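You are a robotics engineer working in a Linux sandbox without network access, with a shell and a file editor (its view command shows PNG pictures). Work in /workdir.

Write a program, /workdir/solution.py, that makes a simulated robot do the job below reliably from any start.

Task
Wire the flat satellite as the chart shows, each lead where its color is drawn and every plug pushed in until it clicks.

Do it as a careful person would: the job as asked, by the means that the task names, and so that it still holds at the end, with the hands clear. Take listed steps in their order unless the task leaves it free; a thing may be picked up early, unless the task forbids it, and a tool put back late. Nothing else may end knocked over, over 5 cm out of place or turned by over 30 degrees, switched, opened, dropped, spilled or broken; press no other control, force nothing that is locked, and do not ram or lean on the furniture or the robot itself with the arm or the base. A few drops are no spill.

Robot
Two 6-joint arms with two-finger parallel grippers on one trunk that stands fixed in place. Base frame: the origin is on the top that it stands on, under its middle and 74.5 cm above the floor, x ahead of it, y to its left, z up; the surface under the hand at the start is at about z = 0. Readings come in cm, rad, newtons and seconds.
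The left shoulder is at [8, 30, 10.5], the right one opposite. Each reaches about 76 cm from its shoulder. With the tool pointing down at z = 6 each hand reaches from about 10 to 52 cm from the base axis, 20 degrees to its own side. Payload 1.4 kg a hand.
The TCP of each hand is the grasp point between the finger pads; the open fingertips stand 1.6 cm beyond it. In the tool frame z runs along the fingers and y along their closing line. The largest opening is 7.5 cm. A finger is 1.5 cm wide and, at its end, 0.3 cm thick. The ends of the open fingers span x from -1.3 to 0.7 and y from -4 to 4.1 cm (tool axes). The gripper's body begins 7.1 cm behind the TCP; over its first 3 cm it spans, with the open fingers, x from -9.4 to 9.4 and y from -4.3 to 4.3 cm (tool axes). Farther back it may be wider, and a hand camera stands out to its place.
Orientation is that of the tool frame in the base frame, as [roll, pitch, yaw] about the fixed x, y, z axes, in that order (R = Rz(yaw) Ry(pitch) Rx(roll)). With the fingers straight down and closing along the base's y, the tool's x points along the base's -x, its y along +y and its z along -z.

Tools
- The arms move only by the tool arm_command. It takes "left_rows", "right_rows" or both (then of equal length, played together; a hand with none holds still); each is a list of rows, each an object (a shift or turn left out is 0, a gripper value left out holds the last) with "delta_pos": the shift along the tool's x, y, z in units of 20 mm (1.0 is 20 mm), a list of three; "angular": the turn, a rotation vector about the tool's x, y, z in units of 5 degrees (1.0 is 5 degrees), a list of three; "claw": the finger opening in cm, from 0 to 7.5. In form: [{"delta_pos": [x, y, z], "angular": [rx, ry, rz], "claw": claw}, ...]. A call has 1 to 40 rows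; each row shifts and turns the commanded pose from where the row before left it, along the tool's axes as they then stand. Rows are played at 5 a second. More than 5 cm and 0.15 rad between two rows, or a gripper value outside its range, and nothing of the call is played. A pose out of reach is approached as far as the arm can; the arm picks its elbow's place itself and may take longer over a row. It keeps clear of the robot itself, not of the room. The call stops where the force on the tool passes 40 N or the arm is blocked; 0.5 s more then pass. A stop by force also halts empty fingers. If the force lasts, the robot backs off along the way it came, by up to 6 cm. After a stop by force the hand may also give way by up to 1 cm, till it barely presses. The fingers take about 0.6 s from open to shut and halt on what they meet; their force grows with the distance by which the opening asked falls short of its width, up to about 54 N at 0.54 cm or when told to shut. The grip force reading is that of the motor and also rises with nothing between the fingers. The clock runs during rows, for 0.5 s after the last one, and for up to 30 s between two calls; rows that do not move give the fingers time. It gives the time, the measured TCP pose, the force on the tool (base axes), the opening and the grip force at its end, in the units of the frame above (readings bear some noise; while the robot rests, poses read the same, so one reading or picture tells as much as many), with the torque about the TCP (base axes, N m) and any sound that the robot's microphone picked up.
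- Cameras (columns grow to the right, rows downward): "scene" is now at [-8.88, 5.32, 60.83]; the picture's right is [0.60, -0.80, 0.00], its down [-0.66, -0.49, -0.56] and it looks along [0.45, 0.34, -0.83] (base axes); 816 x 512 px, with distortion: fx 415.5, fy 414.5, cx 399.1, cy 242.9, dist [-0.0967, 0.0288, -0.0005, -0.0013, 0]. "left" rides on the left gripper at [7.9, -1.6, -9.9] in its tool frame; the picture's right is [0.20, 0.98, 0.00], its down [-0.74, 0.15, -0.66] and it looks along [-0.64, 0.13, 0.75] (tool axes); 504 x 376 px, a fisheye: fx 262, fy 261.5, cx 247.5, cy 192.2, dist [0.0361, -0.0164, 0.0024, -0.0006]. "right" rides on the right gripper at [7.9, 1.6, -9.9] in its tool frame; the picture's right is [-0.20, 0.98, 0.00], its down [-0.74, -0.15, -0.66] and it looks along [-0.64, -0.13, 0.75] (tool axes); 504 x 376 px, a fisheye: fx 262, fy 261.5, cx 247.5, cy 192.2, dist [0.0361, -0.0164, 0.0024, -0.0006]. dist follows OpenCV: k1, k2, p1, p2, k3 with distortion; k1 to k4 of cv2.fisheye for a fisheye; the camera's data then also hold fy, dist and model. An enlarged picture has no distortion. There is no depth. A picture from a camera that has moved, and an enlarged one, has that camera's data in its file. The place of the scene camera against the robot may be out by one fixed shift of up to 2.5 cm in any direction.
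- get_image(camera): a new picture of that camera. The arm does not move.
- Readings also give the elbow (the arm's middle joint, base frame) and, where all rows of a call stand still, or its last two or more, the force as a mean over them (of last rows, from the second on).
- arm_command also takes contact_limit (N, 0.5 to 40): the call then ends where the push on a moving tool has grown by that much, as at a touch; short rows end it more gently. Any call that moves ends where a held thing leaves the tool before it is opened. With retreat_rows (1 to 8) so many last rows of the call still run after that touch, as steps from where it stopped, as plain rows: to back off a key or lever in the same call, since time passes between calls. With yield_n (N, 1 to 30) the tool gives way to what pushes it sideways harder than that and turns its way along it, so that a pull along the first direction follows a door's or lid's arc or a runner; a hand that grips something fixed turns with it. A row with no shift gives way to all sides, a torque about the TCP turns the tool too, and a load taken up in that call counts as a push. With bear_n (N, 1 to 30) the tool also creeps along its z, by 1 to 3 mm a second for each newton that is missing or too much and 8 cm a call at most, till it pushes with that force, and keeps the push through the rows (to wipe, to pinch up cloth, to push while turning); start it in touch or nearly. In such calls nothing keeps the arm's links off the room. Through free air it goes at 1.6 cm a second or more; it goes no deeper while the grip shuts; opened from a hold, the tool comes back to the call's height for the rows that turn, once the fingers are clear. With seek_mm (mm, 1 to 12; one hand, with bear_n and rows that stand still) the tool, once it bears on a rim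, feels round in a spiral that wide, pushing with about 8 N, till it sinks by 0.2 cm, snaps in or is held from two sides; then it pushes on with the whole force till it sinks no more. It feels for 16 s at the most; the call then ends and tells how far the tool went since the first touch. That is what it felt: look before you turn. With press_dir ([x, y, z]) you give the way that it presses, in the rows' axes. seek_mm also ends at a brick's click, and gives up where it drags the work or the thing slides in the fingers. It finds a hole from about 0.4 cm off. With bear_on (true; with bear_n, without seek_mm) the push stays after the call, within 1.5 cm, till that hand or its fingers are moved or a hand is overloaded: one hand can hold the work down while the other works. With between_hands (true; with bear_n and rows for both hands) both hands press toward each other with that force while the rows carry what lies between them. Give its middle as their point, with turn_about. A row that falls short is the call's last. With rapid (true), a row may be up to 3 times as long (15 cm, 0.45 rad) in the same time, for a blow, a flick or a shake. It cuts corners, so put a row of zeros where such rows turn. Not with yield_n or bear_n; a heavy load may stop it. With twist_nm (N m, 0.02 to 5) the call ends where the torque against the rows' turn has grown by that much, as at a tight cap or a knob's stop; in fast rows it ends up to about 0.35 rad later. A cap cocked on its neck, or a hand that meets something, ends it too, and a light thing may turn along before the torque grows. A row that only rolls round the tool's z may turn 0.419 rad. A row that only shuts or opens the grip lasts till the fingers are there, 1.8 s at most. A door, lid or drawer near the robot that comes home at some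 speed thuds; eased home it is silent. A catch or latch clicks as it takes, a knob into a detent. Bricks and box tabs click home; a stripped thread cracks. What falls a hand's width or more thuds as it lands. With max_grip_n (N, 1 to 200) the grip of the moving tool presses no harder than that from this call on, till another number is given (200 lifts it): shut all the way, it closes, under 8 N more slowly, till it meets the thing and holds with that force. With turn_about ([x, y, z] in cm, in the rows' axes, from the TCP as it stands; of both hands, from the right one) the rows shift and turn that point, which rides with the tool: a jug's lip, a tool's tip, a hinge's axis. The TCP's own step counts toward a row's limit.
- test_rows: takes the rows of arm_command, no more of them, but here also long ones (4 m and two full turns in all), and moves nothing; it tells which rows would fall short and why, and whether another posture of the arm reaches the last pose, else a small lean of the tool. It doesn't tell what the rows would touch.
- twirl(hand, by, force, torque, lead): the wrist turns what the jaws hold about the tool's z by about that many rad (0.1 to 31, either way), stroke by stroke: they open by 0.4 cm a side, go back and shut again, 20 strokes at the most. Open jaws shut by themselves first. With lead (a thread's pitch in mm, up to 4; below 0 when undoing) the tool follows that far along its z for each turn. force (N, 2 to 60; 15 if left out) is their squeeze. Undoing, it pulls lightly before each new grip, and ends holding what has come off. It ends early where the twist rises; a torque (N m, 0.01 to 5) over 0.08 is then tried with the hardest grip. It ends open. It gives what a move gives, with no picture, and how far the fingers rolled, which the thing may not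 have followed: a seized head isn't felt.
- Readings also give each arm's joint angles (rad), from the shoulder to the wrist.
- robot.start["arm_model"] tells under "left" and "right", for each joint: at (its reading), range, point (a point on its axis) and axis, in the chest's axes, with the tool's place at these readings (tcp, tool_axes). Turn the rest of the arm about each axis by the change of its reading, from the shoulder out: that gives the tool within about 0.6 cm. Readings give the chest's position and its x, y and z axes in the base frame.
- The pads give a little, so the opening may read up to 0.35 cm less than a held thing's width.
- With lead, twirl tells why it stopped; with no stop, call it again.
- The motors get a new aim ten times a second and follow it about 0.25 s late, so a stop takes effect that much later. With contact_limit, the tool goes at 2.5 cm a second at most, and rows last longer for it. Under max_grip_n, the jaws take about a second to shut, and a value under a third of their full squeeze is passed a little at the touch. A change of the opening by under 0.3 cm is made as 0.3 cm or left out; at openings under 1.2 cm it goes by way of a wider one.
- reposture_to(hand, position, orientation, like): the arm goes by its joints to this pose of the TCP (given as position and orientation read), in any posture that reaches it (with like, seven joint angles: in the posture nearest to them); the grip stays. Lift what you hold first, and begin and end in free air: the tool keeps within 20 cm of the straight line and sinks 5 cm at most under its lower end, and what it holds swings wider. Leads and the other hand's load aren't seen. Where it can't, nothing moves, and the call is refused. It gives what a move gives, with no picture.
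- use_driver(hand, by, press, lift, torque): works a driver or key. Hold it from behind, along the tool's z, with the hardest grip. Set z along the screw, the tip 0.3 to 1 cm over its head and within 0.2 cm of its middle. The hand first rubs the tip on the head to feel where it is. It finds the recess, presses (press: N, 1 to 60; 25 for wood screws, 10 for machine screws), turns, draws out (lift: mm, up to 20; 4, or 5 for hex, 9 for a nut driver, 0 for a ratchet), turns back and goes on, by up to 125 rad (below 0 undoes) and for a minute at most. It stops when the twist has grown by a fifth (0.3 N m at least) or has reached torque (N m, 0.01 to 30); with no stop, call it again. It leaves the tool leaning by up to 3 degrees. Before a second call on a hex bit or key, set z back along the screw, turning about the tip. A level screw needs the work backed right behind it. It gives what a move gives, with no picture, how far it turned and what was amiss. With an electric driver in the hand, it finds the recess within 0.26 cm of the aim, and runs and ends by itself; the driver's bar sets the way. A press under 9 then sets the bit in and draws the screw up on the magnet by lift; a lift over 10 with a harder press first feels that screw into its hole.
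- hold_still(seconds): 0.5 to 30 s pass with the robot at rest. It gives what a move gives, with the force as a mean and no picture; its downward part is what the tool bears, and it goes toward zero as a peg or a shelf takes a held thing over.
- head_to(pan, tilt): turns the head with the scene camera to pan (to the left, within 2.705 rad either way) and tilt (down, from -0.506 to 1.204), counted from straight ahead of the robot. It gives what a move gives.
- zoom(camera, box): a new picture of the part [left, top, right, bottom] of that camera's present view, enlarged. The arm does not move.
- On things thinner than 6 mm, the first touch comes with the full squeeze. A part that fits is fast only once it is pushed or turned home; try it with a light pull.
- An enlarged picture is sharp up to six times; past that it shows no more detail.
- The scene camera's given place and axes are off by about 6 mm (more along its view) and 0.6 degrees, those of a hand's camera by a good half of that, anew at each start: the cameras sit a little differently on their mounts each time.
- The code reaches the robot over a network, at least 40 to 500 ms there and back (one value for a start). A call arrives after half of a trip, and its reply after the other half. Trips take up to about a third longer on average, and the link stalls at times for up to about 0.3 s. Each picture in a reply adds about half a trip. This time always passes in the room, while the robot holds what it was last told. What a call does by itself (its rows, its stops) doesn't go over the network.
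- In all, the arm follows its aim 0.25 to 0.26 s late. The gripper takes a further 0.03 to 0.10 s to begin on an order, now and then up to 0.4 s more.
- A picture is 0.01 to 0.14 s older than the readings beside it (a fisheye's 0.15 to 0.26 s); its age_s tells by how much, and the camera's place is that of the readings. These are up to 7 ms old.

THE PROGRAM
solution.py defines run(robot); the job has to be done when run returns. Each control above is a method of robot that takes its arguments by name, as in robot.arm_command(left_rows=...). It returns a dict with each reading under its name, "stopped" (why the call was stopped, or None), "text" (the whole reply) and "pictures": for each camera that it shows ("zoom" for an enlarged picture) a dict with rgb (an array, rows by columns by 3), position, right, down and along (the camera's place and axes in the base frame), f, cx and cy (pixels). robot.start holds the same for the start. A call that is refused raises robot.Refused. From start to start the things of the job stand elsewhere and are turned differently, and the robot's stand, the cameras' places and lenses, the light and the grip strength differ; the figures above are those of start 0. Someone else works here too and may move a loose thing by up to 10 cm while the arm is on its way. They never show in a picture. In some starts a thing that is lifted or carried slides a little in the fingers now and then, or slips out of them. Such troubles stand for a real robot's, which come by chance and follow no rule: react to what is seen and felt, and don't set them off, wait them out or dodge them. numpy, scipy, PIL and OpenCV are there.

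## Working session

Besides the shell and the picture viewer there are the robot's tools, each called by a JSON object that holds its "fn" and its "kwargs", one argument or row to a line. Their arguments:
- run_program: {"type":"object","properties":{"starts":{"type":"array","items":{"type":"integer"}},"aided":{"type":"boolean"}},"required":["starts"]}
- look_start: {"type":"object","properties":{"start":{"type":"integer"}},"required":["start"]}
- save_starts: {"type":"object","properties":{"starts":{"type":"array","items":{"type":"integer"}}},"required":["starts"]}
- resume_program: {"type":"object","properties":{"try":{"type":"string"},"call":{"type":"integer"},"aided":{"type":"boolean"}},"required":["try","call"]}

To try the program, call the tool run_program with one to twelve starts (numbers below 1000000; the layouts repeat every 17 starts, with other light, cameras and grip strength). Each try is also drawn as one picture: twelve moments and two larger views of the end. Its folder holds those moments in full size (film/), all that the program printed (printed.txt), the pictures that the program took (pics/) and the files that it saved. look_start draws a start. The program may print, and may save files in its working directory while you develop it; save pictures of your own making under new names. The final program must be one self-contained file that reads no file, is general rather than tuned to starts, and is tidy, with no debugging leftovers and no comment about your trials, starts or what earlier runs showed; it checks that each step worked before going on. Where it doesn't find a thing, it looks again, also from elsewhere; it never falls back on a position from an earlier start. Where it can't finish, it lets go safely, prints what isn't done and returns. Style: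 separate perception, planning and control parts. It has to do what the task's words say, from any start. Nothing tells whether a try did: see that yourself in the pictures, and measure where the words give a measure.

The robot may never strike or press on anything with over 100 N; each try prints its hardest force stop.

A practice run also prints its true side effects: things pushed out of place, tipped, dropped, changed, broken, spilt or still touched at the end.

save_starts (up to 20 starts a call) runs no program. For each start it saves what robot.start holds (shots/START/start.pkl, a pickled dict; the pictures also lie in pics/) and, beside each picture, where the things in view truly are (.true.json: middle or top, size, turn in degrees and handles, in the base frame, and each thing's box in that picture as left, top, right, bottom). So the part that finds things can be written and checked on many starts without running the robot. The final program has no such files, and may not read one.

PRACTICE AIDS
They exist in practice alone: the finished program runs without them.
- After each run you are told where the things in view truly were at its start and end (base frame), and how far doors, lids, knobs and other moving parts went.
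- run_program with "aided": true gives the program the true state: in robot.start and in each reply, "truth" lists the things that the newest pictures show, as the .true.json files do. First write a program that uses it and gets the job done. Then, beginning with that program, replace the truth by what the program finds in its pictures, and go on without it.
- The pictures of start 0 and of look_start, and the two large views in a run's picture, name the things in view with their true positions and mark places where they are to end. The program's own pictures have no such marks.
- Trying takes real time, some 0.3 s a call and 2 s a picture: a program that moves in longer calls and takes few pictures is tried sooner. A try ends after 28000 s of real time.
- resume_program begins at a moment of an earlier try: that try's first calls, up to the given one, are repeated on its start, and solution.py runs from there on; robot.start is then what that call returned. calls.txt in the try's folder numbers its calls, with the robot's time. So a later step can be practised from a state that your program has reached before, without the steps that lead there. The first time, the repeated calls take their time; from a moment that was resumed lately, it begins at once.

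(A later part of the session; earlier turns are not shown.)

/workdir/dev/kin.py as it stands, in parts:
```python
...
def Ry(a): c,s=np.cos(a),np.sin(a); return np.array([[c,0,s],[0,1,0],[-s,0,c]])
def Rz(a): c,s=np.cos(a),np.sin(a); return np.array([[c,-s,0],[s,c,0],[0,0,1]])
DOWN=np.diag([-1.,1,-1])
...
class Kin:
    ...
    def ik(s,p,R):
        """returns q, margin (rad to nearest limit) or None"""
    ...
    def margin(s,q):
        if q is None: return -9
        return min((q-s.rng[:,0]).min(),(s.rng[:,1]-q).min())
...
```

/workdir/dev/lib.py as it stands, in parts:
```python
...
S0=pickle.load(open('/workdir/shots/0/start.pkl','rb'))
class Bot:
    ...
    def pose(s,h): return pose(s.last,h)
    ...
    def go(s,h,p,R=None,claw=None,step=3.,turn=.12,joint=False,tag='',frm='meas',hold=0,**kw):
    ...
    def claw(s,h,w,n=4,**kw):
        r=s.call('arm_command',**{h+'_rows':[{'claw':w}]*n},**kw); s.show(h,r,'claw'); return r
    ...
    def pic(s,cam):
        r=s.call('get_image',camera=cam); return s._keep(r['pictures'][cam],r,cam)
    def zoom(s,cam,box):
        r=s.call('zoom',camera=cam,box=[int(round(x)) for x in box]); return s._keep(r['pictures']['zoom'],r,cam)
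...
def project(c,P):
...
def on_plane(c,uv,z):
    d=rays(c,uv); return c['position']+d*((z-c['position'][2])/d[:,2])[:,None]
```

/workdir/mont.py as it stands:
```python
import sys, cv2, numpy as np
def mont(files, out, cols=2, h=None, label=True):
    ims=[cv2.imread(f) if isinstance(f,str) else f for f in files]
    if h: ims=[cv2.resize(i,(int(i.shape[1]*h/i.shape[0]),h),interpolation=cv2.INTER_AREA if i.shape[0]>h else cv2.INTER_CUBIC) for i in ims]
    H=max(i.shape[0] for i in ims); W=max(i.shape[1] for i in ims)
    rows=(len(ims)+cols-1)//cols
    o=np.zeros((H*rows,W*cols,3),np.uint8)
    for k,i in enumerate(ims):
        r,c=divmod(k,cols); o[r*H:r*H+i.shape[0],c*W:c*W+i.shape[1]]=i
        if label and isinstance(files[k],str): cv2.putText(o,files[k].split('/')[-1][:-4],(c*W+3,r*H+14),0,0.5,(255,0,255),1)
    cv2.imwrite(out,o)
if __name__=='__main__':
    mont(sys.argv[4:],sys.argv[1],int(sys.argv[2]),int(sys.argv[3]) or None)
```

View /workdir/v/a.png

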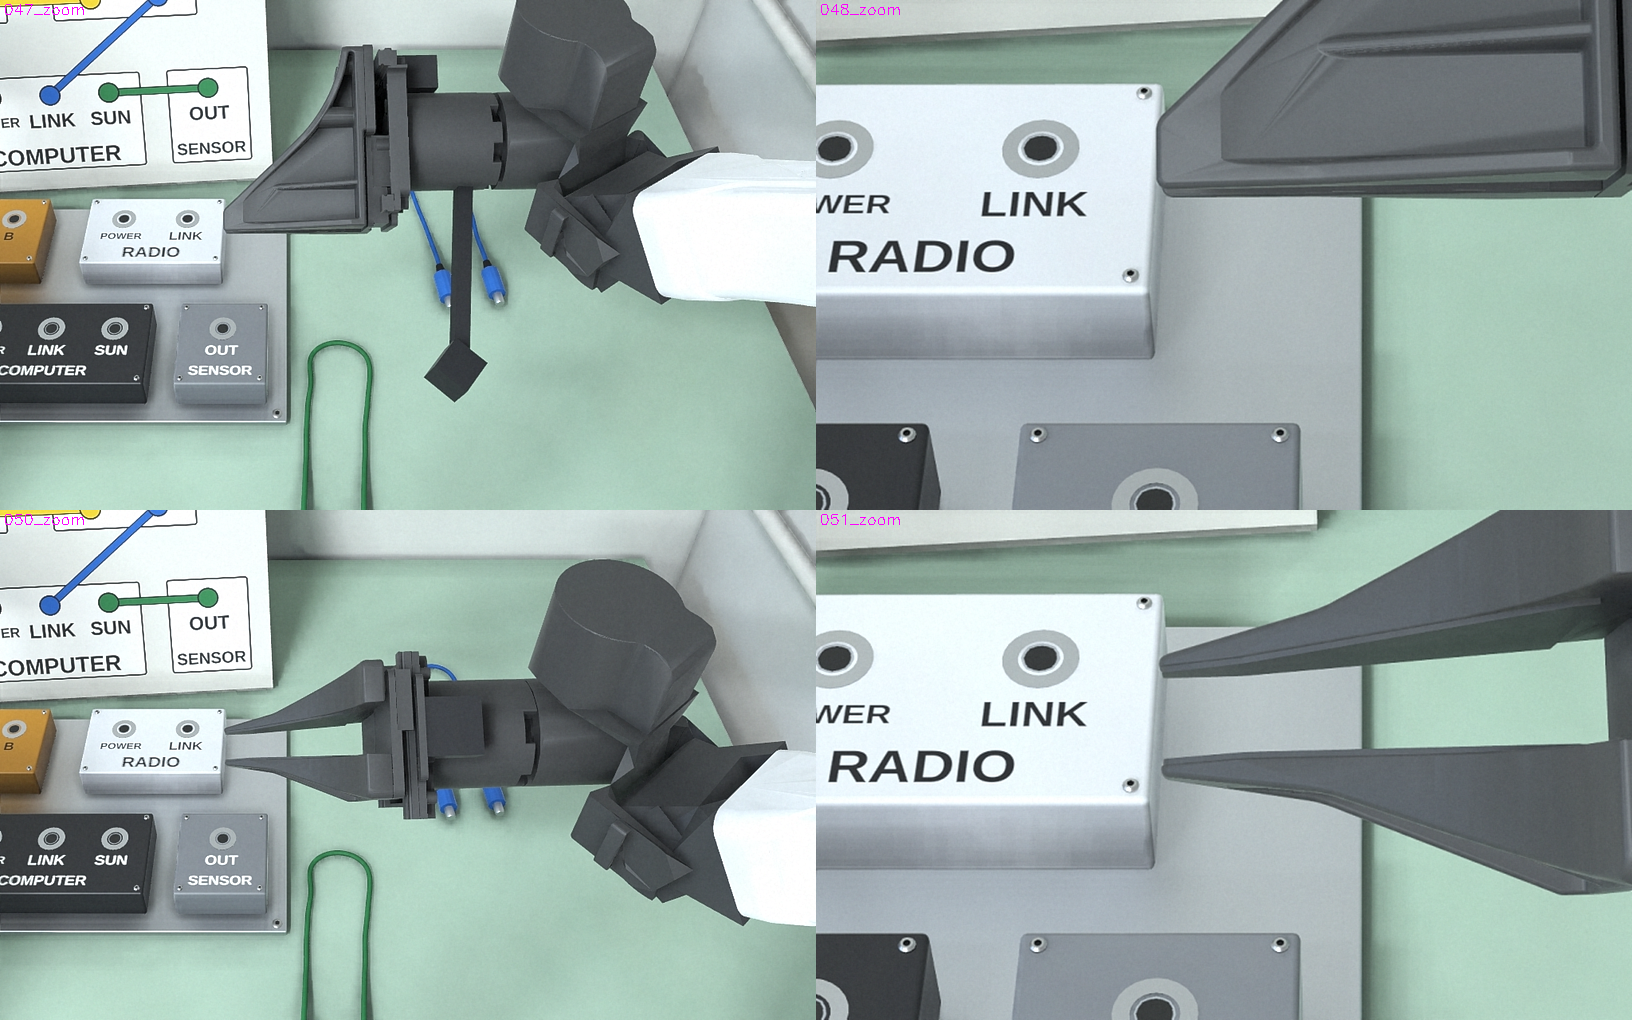

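```bash
cd /workdir; cat >> dev/lib.py <<'E'
def crude_plug(c,hue,near,z=0.75):
    hsv=cv2.cvtColor(cv2.GaussianBlur(c['rgb'],(0,0),1),cv2.COLOR_RGB2HSV).astype(int)
    dh=np.abs((hsv[...,0]-hue+90)%180-90)
    m=((dh<(7 if hue<40 else 14))&(hsv[...,1]>105)&(hsv[...,2]>35)).astype(np.uint8)
    d=np.linalg.norm(np.array(near)-c['position']); k=int(c['f']*0.7/d)|1
    m=cv2.morphologyEx(m,cv2.MORPH_OPEN,cv2.getStructuringElement(cv2.MORPH_ELLIPSE,(k,k)))
    n,lab,st,ce=cv2.connectedComponentsWithStats(m)
    best=None
    for i in range(1,n):
        v,u=np.nonzero(lab==i); P=on_plane(c,np.c_[u,v],z); p=P.mean(0)
        w,V=np.linalg.eigh(np.cov(P[:,:2].T)); dd=np.linalg.norm(p-near)
        if best is None or dd<best[0]: best=(dd,p,V[:,1],np.sqrt(12*w))
    print('crude',best); return best[1],best[2]
def zoom_at(b,cam,P,half,ref):
    u=project(ref,P)[0]; H,W=ref['rgb'].shape[:2]; hx=half*(1.6 if cam=='scene' else 1)
    u=np.clip(u,[hx,half],[W-hx,H-half]); return b.zoom(cam,[u[0]-hx,u[1]-half,u[0]+hx,u[1]+half])
def hand_cam(b,h):
    c=dict(S0['pictures'][h]); p0,R0=pose(S0,h); p,R=b.pose(h); T=R@R0.T
    c['position']=p+T@(c['position']-p0)
    for k in('right','down','along'): c[k]=T@c[k]
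    return c
E
cat > solution.py <<'E'
import sys; sys.path.insert(0,'/workdir/dev')
from lib import *
def run(robot):
    b=Bot(robot); h='left'; sc=robot.start['pictures']['scene']
    b.zoom('scene',[275,190,505,335])
    b.go(h,[28,48,15],Rz(0.5)@DOWN,joint=True,claw=7.5)
    for p,yaw in (([38,30,14],0),([39,22,14],-.3),([37,12,14],-.5),([36,22,12],0.8),([36,26,12],-1.5)):
        R=Rz(yaw)@DOWN@Ry(-0.2)
        if b.k[h].margin(b.k[h].ik(np.array(p,float),R))<0: print('skip',p); continue
        b.go(h,p,R,joint=True); b.pic(h); b.zoom(h,[110,0,390,280])
    P=np.array([27.6,43.7,.75]); R=Rz(np.radians(-9))@DOWN
    b.go(h,P+[0,0,12],R,joint=True,claw=4)
    for z in (8,4,2.2):
        b.go(h,P+[0,0,z],R,frm='cmd'); c=zoom_at(b,h,P,70,hand_cam(b,h)); P,ax=crude_plug(c,0,P)
    b.go(h,P+[0,0,0.4],R,frm='cmd',contact_limit=4,step=.3)
    zoom_at(b,h,P,70,hand_cam(b,h))
    b.claw(h,0,max_grip_n=20)
    zoom_at(b,h,P,70,hand_cam(b,h))
    b.cmd[h]=b.pose(h)
    b.go(h,P+[0,0,8],R); b.pic('scene'); b.pic(h)
    b.go(h,[26,20,12],R,joint=True); b.pic('scene'); b.pic(h)
    b.go(h,[26,15,22],R@Ry(-.8),joint=True); b.pic('scene')
E
```

```text
(no output)
```

{"fn": "run_program", "kwargs": {
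  "starts": [8]
}}

```text
start 8: the program ran to its end; ended at 44 s after 36 calls; force stops 0; side effects: fs red lead b is still touched; picture: runs/004_start8/film.png
truly, at the start (base frame, cm): red lead middle [37.7, 44.2, 0.3]; red plug middle [28.3, 47.9, 0.8], turned -99.0 degrees; red plug middle [27.6, 43.7, 0.8], turned -99.0 degrees; orange lead middle [49.1, 52.0, 0.3]; orange plug middle [41.8, 59.0, 0.8], turned -121.0 degrees; orange plug middle [39.6, 55.4, 0.8], turned -121.0 degrees; yellow lead middle [31.3, 58.6, 0.3]; yellow plug middle [21.7, 61.8, 0.8], turned -96.0 degrees; yellow plug middle [21.2, 57.6, 0.8], turned -96.0 degrees; blue lead middle [49.8, -13.7, 0.3]; blue plug middle [39.8, -12.6, 0.8], turned -84.0 degrees; blue plug middle [40.2, -16.8, 0.8], turned -84.0 degrees; green lead middle [27.4, -2.9, 0.3]; green plug middle [17.6, 0.0, 0.8], turned -94.0 degrees; green plug middle [17.3, -4.2, 0.8], turned -94.0 degrees; heater collar middle [35.5, 103.0, 1.4], turned -90.0 degrees
truly, at the end (base frame, cm): red lead middle [36.2, 12.2, 16.9]; red plug middle [37.4, 17.1, 2.8], turned 130.0 degrees; red plug middle [25.9, 14.7, 21.6], turned -100.0 degrees; orange lead middle [49.1, 52.0, 0.3]; orange plug middle [41.8, 59.0, 0.8], turned -121.0 degrees; orange plug middle [39.6, 55.4, 0.8], turned -121.0 degrees; yellow lead middle [31.3, 58.6, 0.3]; yellow plug middle [21.7, 61.8, 0.8], turned -96.0 degrees; yellow plug middle [21.2, 57.6, 0.8], turned -96.0 degrees; blue lead middle [49.8, -13.7, 0.3]; blue plug middle [39.8, -12.6, 0.8], turned -84.0 degrees; blue plug middle [40.2, -16.8, 0.8], turned -84.0 degrees; green lead middle [27.4, -2.9, 0.3]; green plug middle [17.6, 0.0, 0.8], turned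 -94.0 degrees; green plug middle [17.3, -4.2, 0.8], turned -94.0 degrees; wiring chart middle [61.3, 24.0, 13.3], turned -86.0 degrees
 0.05 -0.14  0.5 ] F [-0.8, 0.7, -0.4] w 7.5 g 0.0 q [ 0.24  0.23  1.49  1.22  1.56 -0.05]  
pic 4 left
pic 5 left
9.8  left at [37.16 12.1  14.03] err [0.16 0.1  0.03] rot [ 0.09 -0.25 -0.79] F [-5.6, 3.2, -2.3] w 7.5 g 0.1 q [0.52 0.32 1.37 1.24 1.58 0.01]  
pic 6 left
pic 7 left
13.9  left at [35.96 21.61 11.95] err [-0.04 -0.39 -0.05] rot [ 0.14  0.38 -0.58] F [5.4, -1.7, 1.8] w 7.5 g 0.0 q [0.25 0.14 1.67 1.23 1.74 1.03]  
pic 8 left
pic 9 left
19.6  left at [36.16 26.27 11.98] err [ 0.16  0.27 -0.02] rot [ 0.79 -0.53  1.17] F [3.9, -1.0, 1.0] w 7.5 g 0.0 q [ 0.16  0.11  1.71  1.26  1.39 -1.31]  
pic 10 left
pic 11 left
23.7  left at [27.91 43.67 12.59] err [ 0.31 -0.03 -0.16] rot [-0.76 -0.16 -1.18] F [-0.2, -0.1, -1.3] w 4.0 g 0.1 q [-0.46  0.08  1.74  1.33  1.56 -0.64]  
24.9  left at [27.75 43.69  9.2 ] err [ 0.15 -0.01  0.45] rot [-0.57 -0.43 -0.89] F [0.4, -0.1, 2.4] w 4.0 g 0.1 q [-0.47  0.08  1.87  1.19  1.56 -0.64]  
pic 12 left
crude (np.float64(0.5440235851537971), array([28.13, 43.6 ,  0.75]), array([-0.99,  0.13]), array([1.42, 2.73]))
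26.6  left at [28.06 43.66  5.28] err [-0.07  0.06  0.53] rot [-0.58 -0.49 -0.6 ] F [-0.1, 1.6, 3.1] w 4.0 g 0.1 q [-0.46  0.12  1.99  1.03  1.56 -0.63]  
pic 13 left
crude (np.float64(0.18136666848967317), array([28.32, 43.6 ,  0.75]), array([-0.99,  0.14]), array([1.43, 2.78]))
28.1  left at [28.17 43.65  3.38] err [-0.15  0.05  0.43] rot [-0.68 -0.41 -0.61] F [-0.1, 0.5, 2.0] w 4.0 g 0.1 q [-0.46  0.15  2.03  0.96  1.56 -0.63]  
pic 14 left
crude (np.float64(0.029824693439893454), array([28.33, 43.62,  0.75]), array([-0.99,  0.13]), array([1.43, 2.81]))
30.8  left at [28.23 43.66  1.61] err [-0.1   0.04  0.46] rot [-0.57 -0.43 -0.6 ] F [1.0, 0.8, 3.2] w 4.0 g 0.0 q [-0.46  0.18  2.08  0.89  1.56 -0.63]  
pic 15 left
34.6 claw left at [28.17 43.49  1.6 ] err [-0.16 -0.13  0.45] rot [-0.76 -0.17 -0.2 ] F [-0.2, -0.7, 3.6] w 1.4 g 16.9 q [-0.46  0.18  2.08  0.89  1.56 -0.62]  
pic 16 left
36.5  left at [28.09 43.49  7.56] err [-0.24 -0.13 -1.19] rot [-0.77  0.82 -0.2 ] F [1.9, 0.6, -2.0] w 1.4 g 16.3 q [-0.45  0.12  1.9   1.14  1.56 -0.61]  
pic 17 scene
pic 18 left
40.0  left at [26.16 20.12 11.83] err [ 0.16  0.12 -0.17] rot [0.82 0.57 0.08] F [3.1, -0.2, -1.7] w 1.4 g 16.7 q [ 0.41 -0.01  1.86  1.3   1.58  0.26]  
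pic 19 scene
pic 20 left
43.3  left at [25.84 14.97 22.42] err [-0.16 -0.03  0.42] rot [ 0.51 -0.26 -0.44] F [0.9, 0.5, 1.8] w 1.4 g 16.6 q [ 0.89 -0.49  1.93  1.05  2.07  0.55]  
pic 21 scene
```

```bash
cd /workdir; cat > pm.py <<'E'
import sys,pickle,cv2,glob
from mont import mont
run=glob.glob(f'runs/{int(sys.argv[1]):03d}_*')[0]; cols=int(sys.argv[2]); h=int(sys.argv[3]) or None
ims=[]
for n in sys.argv[4:]:
    im=pickle.load(open(f'{run}/pic{int(n):03d}.pkl','rb'))['rgb'][...,::-1].copy()
    cv2.putText(im,n,(3,16),0,0.6,(255,0,255),2); ims.append(im)
mont(ims,'v/a.png',cols,h)
E
python3 pm.py 4 4 380 3 5 7 11 12 14 15 16; cp v/a.png v/b.png; python3 pm.py 4 2 400 17 18 19 21
```

```text
(no output)
```

View /workdir/v/b.png

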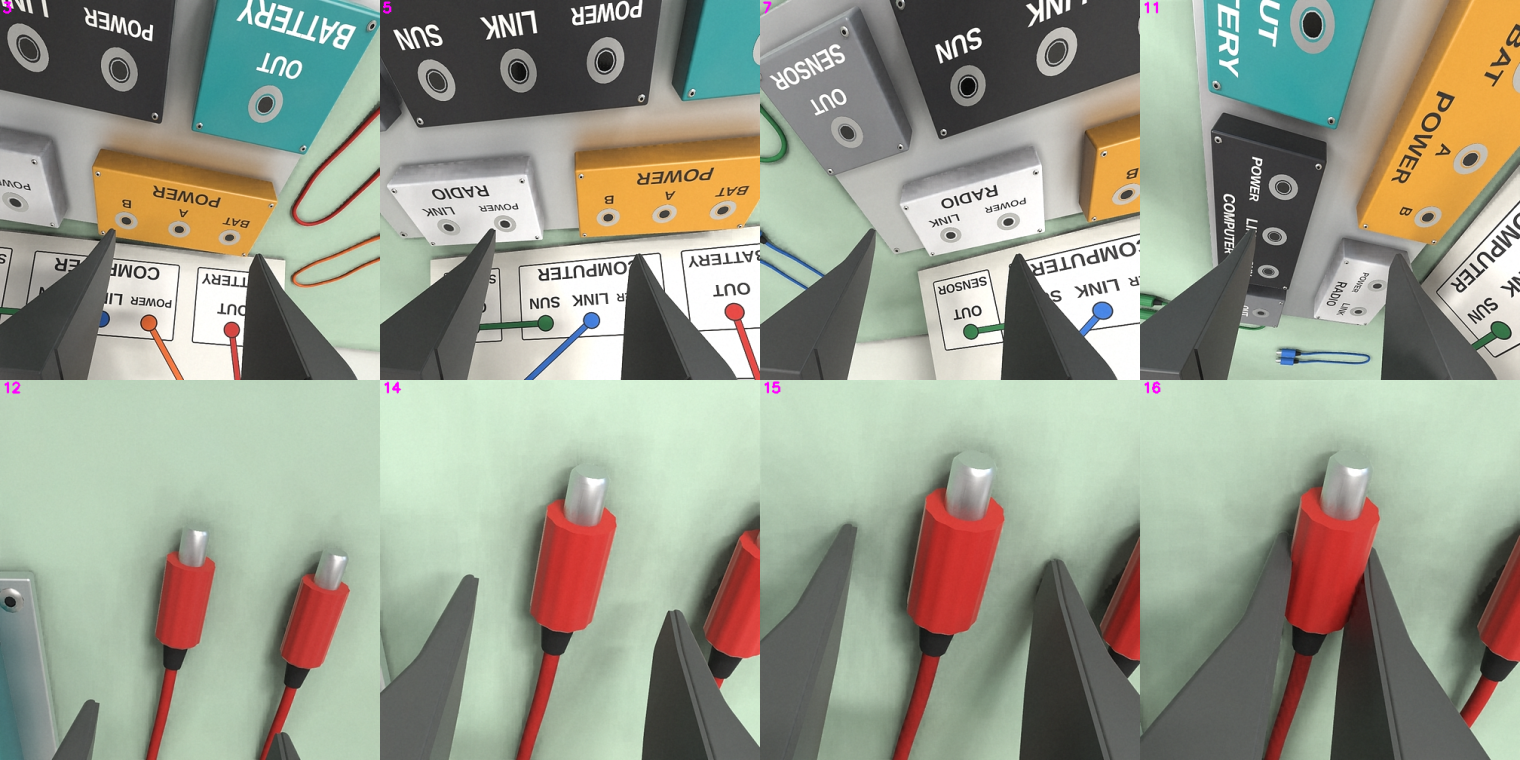

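View /workdir/v/a.png

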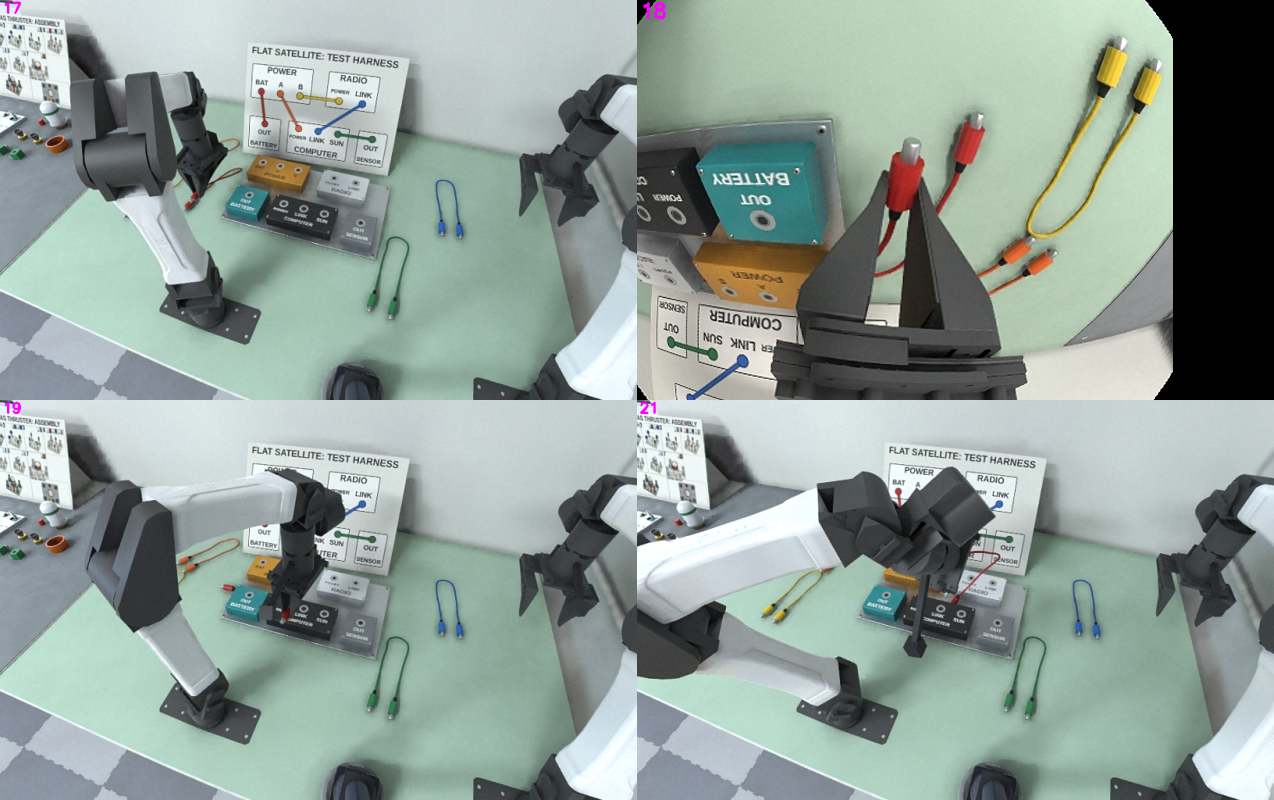

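```bash
cd /workdir; cat > dev/t2.py <<'E'
import sys; sys.path.insert(0,'/workdir/dev')
from lib import *
c=pickle.load(open('runs/004_start8/pic001.pkl','rb'))
s=40
X,Y=np.meshgrid(np.arange(52,24,-1/s),np.arange(42,0,-1/s),indexing='ij')
uv=project(c,np.c_[X.ravel(),Y.ravel(),np.full(X.size,2.9)]).reshape(*X.shape,2).astype(np.float32)
im=cv2.remap(c['rgb'],uv[...,0],uv[...,1],cv2.INTER_CUBIC)
cv2.imwrite('v/a.png',im[...,::-1]); print(im.shape)
E
python3 dev/t2.py
```

```text
(1120, 1680, 3)
```

View /workdir/v/a.png

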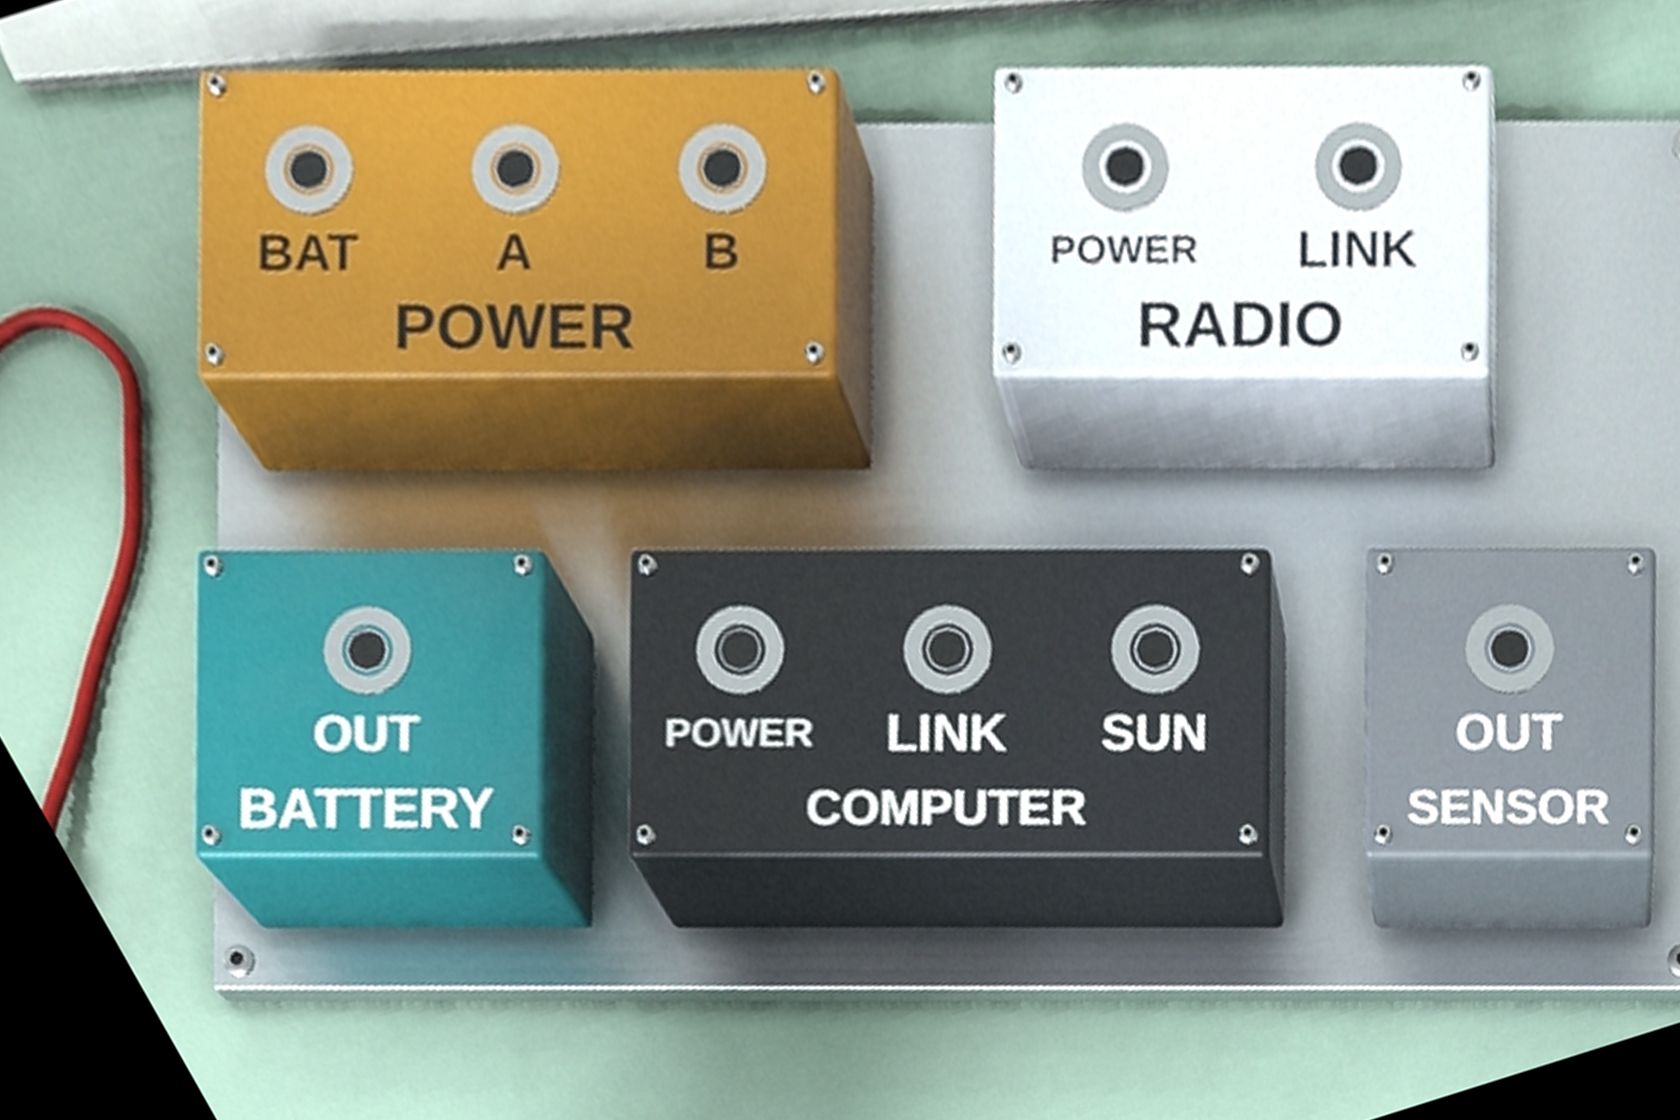

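```bash
cd /workdir; cat runs/004_start8/calls.txt | tr '\n' ';'; cat >> dev/lib.py <<'E'
def truth_plugs(b,col):
    return [t for t in b.last.get('truth',[]) if t['name']==col+' plug']
def tshow(b,h,col):
    p,R=b.pose(h)
    for t in truth_plugs(b,col):
        if np.linalg.norm(np.array(t['centre'])-p)<5: print('     TRUE',t['centre'],'yaw',t['yaw'],'tilt',t['tilt'],'ft',t['foot_top_z'],'in tool',R.T@(np.array(t['centre'])-p),'tool lean',round(np.degrees(np.arccos(-R[2,2])),1))
def settle(b,h,p,R,n=2,tag='fix',**kw):
    for i in range(n):
        pm,Rm=b.pose(h)
        if np.linalg.norm(pm-p)<0.08: break
        b.go(h,p,R,tag=tag,**kw)
E
cat > solution.py <<'E'
import sys; sys.path.insert(0,'/workdir/dev')
from lib import *
def run(robot):
    b=Bot(robot); h='left'
    def look():
        p,R=b.pose(h); zoom_at(b,h,p+R@[0,0,1],70,hand_cam(b,h)); tshow(b,h,'red')
    look()
    b.claw(h,0,n=6,max_grip_n=4); look()
    yaw=0.45; G=np.array([0,0,.85]); L=2.5
    Rf=lambda a: Rz(yaw)@Ry(-np.radians(a))@DOWN
    tip=np.array([26,41,0.])
    def P(a,psi,dz=0,dx=0):
        psi=np.radians(psi); g=tip+Rz(yaw)@np.array([L*np.sin(psi)+dx,0,L*np.cos(psi)+0.4*np.sin(abs(psi))+dz]); return g-Rf(a)@G
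    print(b.k[h].ik(P(55,35),Rf(55)))
    b.go(h,P(55,35,4),Rf(55),joint=True); look()
    b.go(h,P(55,35,1),Rf(55)); settle(b,h,P(55,35,0.6),Rf(55)); look()
    b.cmd[h]=b.pose(h)
    b.go(h,P(55,35,0.0),Rf(55),frm='cmd',step=.2); look()
    for psi,dz in ((25,-.3),(15,-.5),(0,-.7),(-15,-.8)):
        b.go(h,P(55,psi,dz),Rf(55),frm='cmd',step=.2); look()
    b.pic('scene')
E
```

```text
1 0.2 s zoom;2 2.6 s arm_command;3 5.0 s arm_command;4 5.3 s get_image;5 5.7 s zoom;6 7.3 s arm_command;7 7.6 s get_image;8 8.0 s zoom;9 9.8 s arm_command;10 10.1 s get_image;11 10.5 s zoom;12 13.9 s arm_command;13 14.2 s get_image;14 14.7 s zoom;15 19.6 s arm_command;16 19.9 s get_image;17 20.4 s zoom;18 23.7 s arm_command;19 24.9 s arm_command;20 25.2 s zoom;21 26.6 s arm_command;22 26.9 s zoom;23 28.1 s arm_command;24 28.4 s zoom;25 30.8 s arm_command;26 31.1 s zoom;27 34.6 s arm_command;28 34.9 s zoom;29 36.5 s arm_command;30 36.8 s get_image;31 37.2 s get_image;32 40.0 s arm_command;33 40.3 s get_image;34 40.8 s get_image;35 43.3 s arm_command;36 43.6 s get_image;
```

{"fn": "resume_program", "kwargs": {
  "try": "runs/004_start8",
  "call": 29,
  "aided": true
}}

```text
start 8: the program ran to its end; ended at 56 s after 20 calls; force stops 0; side effects: fs red lead b is still touched; picture: runs/005_start8/film.png
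truly, at the start (base frame, cm): red lead middle [37.7, 44.2, 0.3]; red plug middle [28.3, 47.9, 0.8], turned -99.0 degrees; red plug middle [27.6, 43.7, 0.8], turned -99.0 degrees; orange lead middle [49.1, 52.0, 0.3]; orange plug middle [41.8, 59.0, 0.8], turned -121.0 degrees; orange plug middle [39.6, 55.4, 0.8], turned -121.0 degrees; yellow lead middle [31.3, 58.6, 0.3]; yellow plug middle [21.7, 61.8, 0.8], turned -96.0 degrees; yellow plug middle [21.2, 57.6, 0.8], turned -96.0 degrees; blue lead middle [49.8, -13.7, 0.3]; blue plug middle [39.8, -12.6, 0.8], turned -84.0 degrees; blue plug middle [40.2, -16.8, 0.8], turned -84.0 degrees; green lead middle [27.4, -2.9, 0.3]; green plug middle [17.6, 0.0, 0.8], turned -94.0 degrees; green plug middle [17.3, -4.2, 0.8], turned -94.0 degrees; heater collar middle [35.5, 103.0, 1.4], turned -90.0 degrees
truly, at the end (base frame, cm): red lead middle [35.0, 43.5, 4.3]; red plug middle [27.7, 48.6, 0.8], turned -100.0 degrees; red plug middle [25.4, 40.8, 2.1], turned -65.0 degrees; orange lead middle [49.1, 52.0, 0.3]; orange plug middle [41.8, 59.0, 0.8], turned -121.0 degrees; orange plug middle [39.6, 55.4, 0.8], turned -121.0 degrees; yellow lead middle [31.3, 58.6, 0.3]; yellow plug middle [21.7, 61.8, 0.8], turned -96.0 degrees; yellow plug middle [21.2, 57.6, 0.8], turned -96.0 degrees; blue lead middle [49.8, -13.7, 0.3]; blue plug middle [39.8, -12.6, 0.8], turned -84.0 degrees; blue plug middle [40.2, -16.8, 0.8], turned -84.0 degrees; green lead middle [27.4, -2.9, 0.3]; green plug middle [17.6, 0.0, 0.8], turned -94.0 degrees; green plug middle [17.3, -4.2, 0.8], turned -94.0 degrees; wiring chart middle [61.3, 24.0, 13.3], turned -86.0 degrees
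 lean 1.1
38.9 claw left at [28.09 43.54  7.74] err [0.02 0.05 0.16] rot [ 0.4  -0.06 -0.12] F [-1.2, 0.3, -2.1] w 1.44 g 7.5 q [-0.45  0.12  1.9   1.15  1.57 -0.61]  
pic 2 left
     TRUE [27.5, 43.8, 6.8] yaw -99.0 tilt 91 ft [6.0, 7.7] in tool [0.61 0.17 0.95] tool lean 0.8
[-0.55 -0.82  2.97  0.04  1.49 -0.05]
42.2  left at [26.84 41.54  7.34] err [0.18 0.22 0.58] rot [0.6  0.4  0.02] F [2.4, 0.6, 4.2] w 1.44 g 7.6 q [-0.54 -0.88  2.79  0.27  1.5  -0.06]  
pic 3 left
     TRUE [26.9, 41.7, 6.5] yaw -65.0 tilt 36 ft [4.2, 8.8] in tool [0.62 0.11 0.59] tool lean 54.9
43.9  left at [26.66 41.25  4.06] err [-0.   -0.07  0.3 ] rot [ 0.19 -0.42  0.01] F [-0.2, -0.5, 2.5] w 1.44 g 7.6 q [-0.54 -0.87  2.93  0.12  1.49 -0.05]  
44.9 fix left at [26.68 41.31  3.17] err [ 0.02 -0.01 -0.19] rot [ 0.15 -0.44  0.07] F [0.0, -1.8, 3.5] w 1.44 g 7.4 q [-0.55 -0.85  2.96  0.06  1.49 -0.05]  
45.9 fix left at [26.51 41.18  2.84] err [-0.15 -0.14 -0.52] rot [-0.53  0.44  0.03] F [-2.6, -3.0, -2.0] w 1.44 g 6.8 q [-0.55 -0.83  2.96  0.07  1.49 -0.05]  
pic 4 left
     TRUE [26.6, 41.3, 2.0] yaw -65.0 tilt 36 ft [-0.3, 4.4] in tool [0.6  0.07 0.6 ] tool lean 54.4
47.5  left at [26.69 41.37  2.91] err [0.03 0.05 0.15] rot [-0.15  0.05  0.04] F [-1.0, -1.5, -0.3] w 1.44 g 7.1 q [-0.55 -0.82  2.96  0.05  1.49 -0.06]  
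pic 5 left
     TRUE [26.8, 41.5, 2.1] yaw -65.0 tilt 36 ft [-0.2, 4.4] in tool [0.57 0.07 0.59] tool lean 54.9
49.4  left at [26.75 41.34  3.32] err [0.43 0.18 0.7 ] rot [ 0.47 -0.86 -0.01] F [1.9, 1.4, 0.7] w 1.44 g 7.8 q [-0.55 -0.85  2.96  0.06  1.49 -0.06]  
pic 6 left
     TRUE [26.9, 41.5, 2.5] yaw -65.0 tilt 35 ft [0.2, 4.8] in tool [0.57 0.08 0.63] tool lean 56.0
51.4  left at [26.4  41.2   3.19] err [0.44 0.22 0.68] rot [ 0.47 -0.86 -0.01] F [2.3, 0.7, 1.5] w 1.44 g 7.0 q [-0.55 -0.89  2.97  0.08  1.49 -0.06]  
pic 7 left
     TRUE [26.5, 41.3, 2.4] yaw -65.0 tilt 35 ft [0.1, 4.7] in tool [0.58 0.05 0.55] tool lean 56.0
53.4  left at [25.91 41.04  3.02] err [0.54 0.34 0.73] rot [ 0.58 -0.93  0.09] F [2.7, 0.1, 1.0] w 1.44 g 7.8 q [-0.56 -0.93  2.99  0.1   1.48 -0.06]  
pic 8 left
     TRUE [26.1, 41.2, 2.2] yaw -65.0 tilt 35 ft [-0.1, 4.5] in tool [0.55 0.06 0.66] tool lean 56.1
55.5  left at [25.22 40.68  2.87] err [0.43 0.26 0.66] rot [ 0.56 -0.88  0.2 ] F [3.0, -1.0, 1.6] w 1.44 g 7.5 q [-0.56 -1.    3.    0.16  1.48 -0.06]  
pic 9 left
     TRUE [25.4, 40.8, 2.1] yaw -65.0 tilt 35 ft [-0.2, 4.4] in tool [0.52 0.03 0.61] tool lean 56.0
pic 10 scene
```

```bash
cd /workdir; cat > solution.py <<'E'
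import sys; sys.path.insert(0,'/workdir/dev')
from lib import *
def run(robot):
    b=Bot(robot); h='left'
    def look():
        p,R=b.pose(h); zoom_at(b,h,p+R@[0,0,1],70,hand_cam(b,h)); tshow(b,h,'red')
    b.claw(h,0,n=6,max_grip_n=3)
    yaw=0.55; G=np.array([0,0,.7]); L=2.9
    Rf=lambda a: Rz(yaw)@Ry(-np.radians(a))@DOWN
    tip=np.array([31,46,0.])
    def P(a,psi,dz=0,dx=0):
        psi=np.radians(psi); g=tip+Rz(yaw)@np.array([L*np.sin(psi)+dx,0,L*np.cos(psi)+0.4*np.sin(abs(psi))+dz]); return g-Rf(a)@G
    print(b.k[h].ik(P(55,35),Rf(55)))
    b.go(h,P(55,35,3),Rf(55),joint=True)
    b.go(h,P(55,35,0.5),Rf(55)); look()
    b.cmd[h]=b.pose(h)
    b.go(h,P(55,35,-0.6),Rf(55),frm='cmd',step=.2); look()
    for psi,dz in ((25,-1.1),(15,-1.5),(0,-1.8),(-15,-1.9)):
        b.go(h,P(55,psi,dz),Rf(55),frm='cmd',step=.2); look()
E
```

```text
(no output)
```

{"fn": "resume_program", "kwargs": {
  "try": "runs/004_start8",
  "call": 29,
  "aided": true
}}

```text
start 8: the program ran to its end; ended at 55 s after 14 calls; force stops 0; side effects: fs red lead b is still touched; picture: runs/006_start8/film.png
truly, at the start (base frame, cm): red lead middle [37.7, 44.2, 0.3]; red plug middle [28.3, 47.9, 0.8], turned -99.0 degrees; red plug middle [27.6, 43.7, 0.8], turned -99.0 degrees; orange lead middle [49.1, 52.0, 0.3]; orange plug middle [41.8, 59.0, 0.8], turned -121.0 degrees; orange plug middle [39.6, 55.4, 0.8], turned -121.0 degrees; yellow lead middle [31.3, 58.6, 0.3]; yellow plug middle [21.7, 61.8, 0.8], turned -96.0 degrees; yellow plug middle [21.2, 57.6, 0.8], turned -96.0 degrees; blue lead middle [49.8, -13.7, 0.3]; blue plug middle [39.8, -12.6, 0.8], turned -84.0 degrees; blue plug middle [40.2, -16.8, 0.8], turned -84.0 degrees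; green lead middle [27.4, -2.9, 0.3]; green plug middle [17.6, 0.0, 0.8], turned -94.0 degrees; green plug middle [17.3, -4.2, 0.8], turned -94.0 degrees; heater collar middle [35.5, 103.0, 1.4], turned -90.0 degrees
truly, at the end (base frame, cm): red lead middle [38.0, 52.6, 3.7]; red plug middle [28.8, 48.8, 0.8], turned -58.0 degrees; red plug middle [31.9, 46.6, 2.9], turned -59.0 degrees; orange lead middle [49.1, 52.0, 0.3]; orange plug middle [41.8, 59.0, 0.8], turned -121.0 degrees; orange plug middle [39.6, 55.4, 0.8], turned -121.0 degrees; yellow lead middle [31.3, 58.6, 0.3]; yellow plug middle [21.7, 61.8, 0.8], turned -96.0 degrees; yellow plug middle [21.2, 57.6, 0.8], turned -96.0 degrees; blue lead middle [49.8, -13.7, 0.3]; blue plug middle [39.8, -12.6, 0.8], turned -84.0 degrees; blue plug middle [40.2, -16.8, 0.8], turned -84.0 degrees; green lead middle [27.4, -2.9, 0.3]; green plug middle [17.6, 0.0, 0.8], turned -94.0 degrees; green plug middle [17.3, -4.2, 0.8], turned -94.0 degrees; wiring chart middle [61.3, 24.0, 13.3], turned -86.0 degrees
t [ 0.4  -0.06 -0.12] F [-1.5, 0.0, -2.0] w 1.44 g 7.7 q [-0.45  0.12  1.9   1.15  1.57 -0.61]  
[-0.58 -0.33  2.78 -0.27  1.55 -0.02]
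41.5  left at [32.19 46.67  6.48] err [0.26 0.1  0.47] rot [ 0.44  0.53 -0.08] F [3.7, 1.1, 1.4] w 1.44 g 7.2 q [-0.57 -0.43  2.67 -0.06  1.56 -0.02]  
42.6  left at [31.89 46.63  3.9 ] err [-0.04  0.06  0.39] rot [ 0.58 -0.86  0.05] F [0.2, -1.4, 3.9] w 1.44 g 6.9 q [-0.58 -0.37  2.77 -0.24  1.55 -0.02]  
pic 1 left
     TRUE [28.8, 48.9, 0.8] yaw -58.0 tilt 90 ft [-0.3, 1.8] in tool [3.38 3.55 0.54] tool lean 56.0
     TRUE [32.0, 46.7, 3.1] yaw -59.0 tilt 35 ft [0.8, 5.4] in tool [0.59 0.   0.56] tool lean 56.0
46.0  left at [32.17 46.79  2.69] err [0.24 0.22 0.28] rot [ 0.12 -0.6   0.18] F [0.5, -0.4, 2.5] w 1.46 g 5.9 q [-0.58 -0.3   2.79 -0.32  1.54 -0.01]  
pic 2 left
     TRUE [28.9, 48.8, 0.8] yaw -58.0 tilt 90 ft [-0.3, 1.8] in tool [ 2.52  3.44 -0.36] tool lean 55.6
     TRUE [32.2, 46.8, 1.9] yaw -59.0 tilt 41 ft [-0.3, 4.2] in tool [ 0.63 -0.    0.47] tool lean 55.6
47.8  left at [32.2  46.79  2.65] err [0.64 0.45 0.55] rot [ 0.43 -1.16  0.13] F [2.8, 0.5, 2.5] w 1.46 g 6.0 q [-0.58 -0.3   2.8  -0.34  1.54 -0.01]  
pic 3 left
     TRUE [28.9, 48.7, 0.8] yaw -58.0 tilt 90 ft [-0.3, 1.8] in tool [ 2.53  3.37 -0.48] tool lean 56.2
     TRUE [32.2, 46.8, 1.9] yaw -59.0 tilt 42 ft [-0.3, 4.2] in tool [0.62 0.01 0.42] tool lean 56.2
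49.7  left at [32.16 46.75  2.68] err [1.01 0.66 0.87] rot [ 0.91 -1.87  0.06] F [3.3, 2.1, 4.9] w 1.46 g 5.9 q [-0.58 -0.31  2.82 -0.36  1.54 -0.01]  
pic 4 left
     TRUE [28.9, 48.7, 0.8] yaw -58.0 tilt 90 ft [-0.3, 1.8] in tool [ 2.52  3.37 -0.46] tool lean 57.1
     TRUE [32.2, 46.8, 2.0] yaw -59.0 tilt 41 ft [-0.3, 4.2] in tool [0.54 0.02 0.42] tool lean 57.1
51.9  left at [31.99 46.7   3.18] err [1.48 1.   1.68] rot [ 2.03 -3.67  0.06] F [5.8, 1.4, 3.7] w 1.46 g 5.6 q [-0.58 -0.35  2.85 -0.39  1.54 -0.01]  
pic 5 left
     TRUE [28.8, 48.8, 0.8] yaw -58.0 tilt 90 ft [-0.3, 1.8] in tool [ 2.86  3.47 -0.18] tool lean 59.2
     TRUE [32.1, 46.7, 2.6] yaw -59.0 tilt 39 ft [0.3, 4.8] in tool [ 0.45 -0.06  0.38] tool lean 59.2
54.0  left at [31.76 46.53  3.52] err [1.89 1.22 2.11] rot [ 2.67 -4.69  0.17] F [5.8, 2.0, 4.3] w 1.46 g 6.0 q [-0.59 -0.38  2.87 -0.4   1.54 -0.01]  
pic 6 left
     TRUE [28.8, 48.8, 0.8] yaw -58.0 tilt 90 ft [-0.3, 1.8] in tool [3.01 3.5  0.18] tool lean 60.4
     TRUE [31.9, 46.6, 2.9] yaw -59.0 tilt 38 ft [0.6, 5.2] in tool [ 0.46 -0.01  0.44] tool lean 60.4
```

```bash
cd /workdir; cat > solution.py <<'E'
import sys; sys.path.insert(0,'/workdir/dev')
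from lib import *
def run(robot):
    b=Bot(robot); h='left'
    def look():
        p,R=b.pose(h); zoom_at(b,h,p+R@[0,0,1],70,hand_cam(b,h)); tshow(b,h,'red')
    b.claw(h,0,n=6,max_grip_n=3)
    yaw=0.45; G=np.array([0,0,.7]); L=2.9; A=52
    Rf=lambda a: Rz(yaw)@Ry(-np.radians(a))@DOWN
    tip=np.array([34,44,0.])
    def P(a,psi,dz=0,dx=0):
        psi=np.radians(psi); g=tip+Rz(yaw)@np.array([L*np.sin(psi)+dx,0,L*np.cos(psi)+0.4*np.sin(abs(psi))+dz]); return g-Rf(a)@G
    b.go(h,P(A,38,4,1),Rf(A),joint=True)
    b.go(h,P(A,38,0.5),Rf(A)); look()
    b.cmd[h]=b.pose(h)
    for dx,dz in ((-1,-.4),(-2,-.7),(-3,-1.0),(-4,-1.2),(-5,-1.4)):
        b.go(h,P(A,38,dz,dx),Rf(A),frm='cmd',step=.3); look()
E
```

```text
(no output)
```

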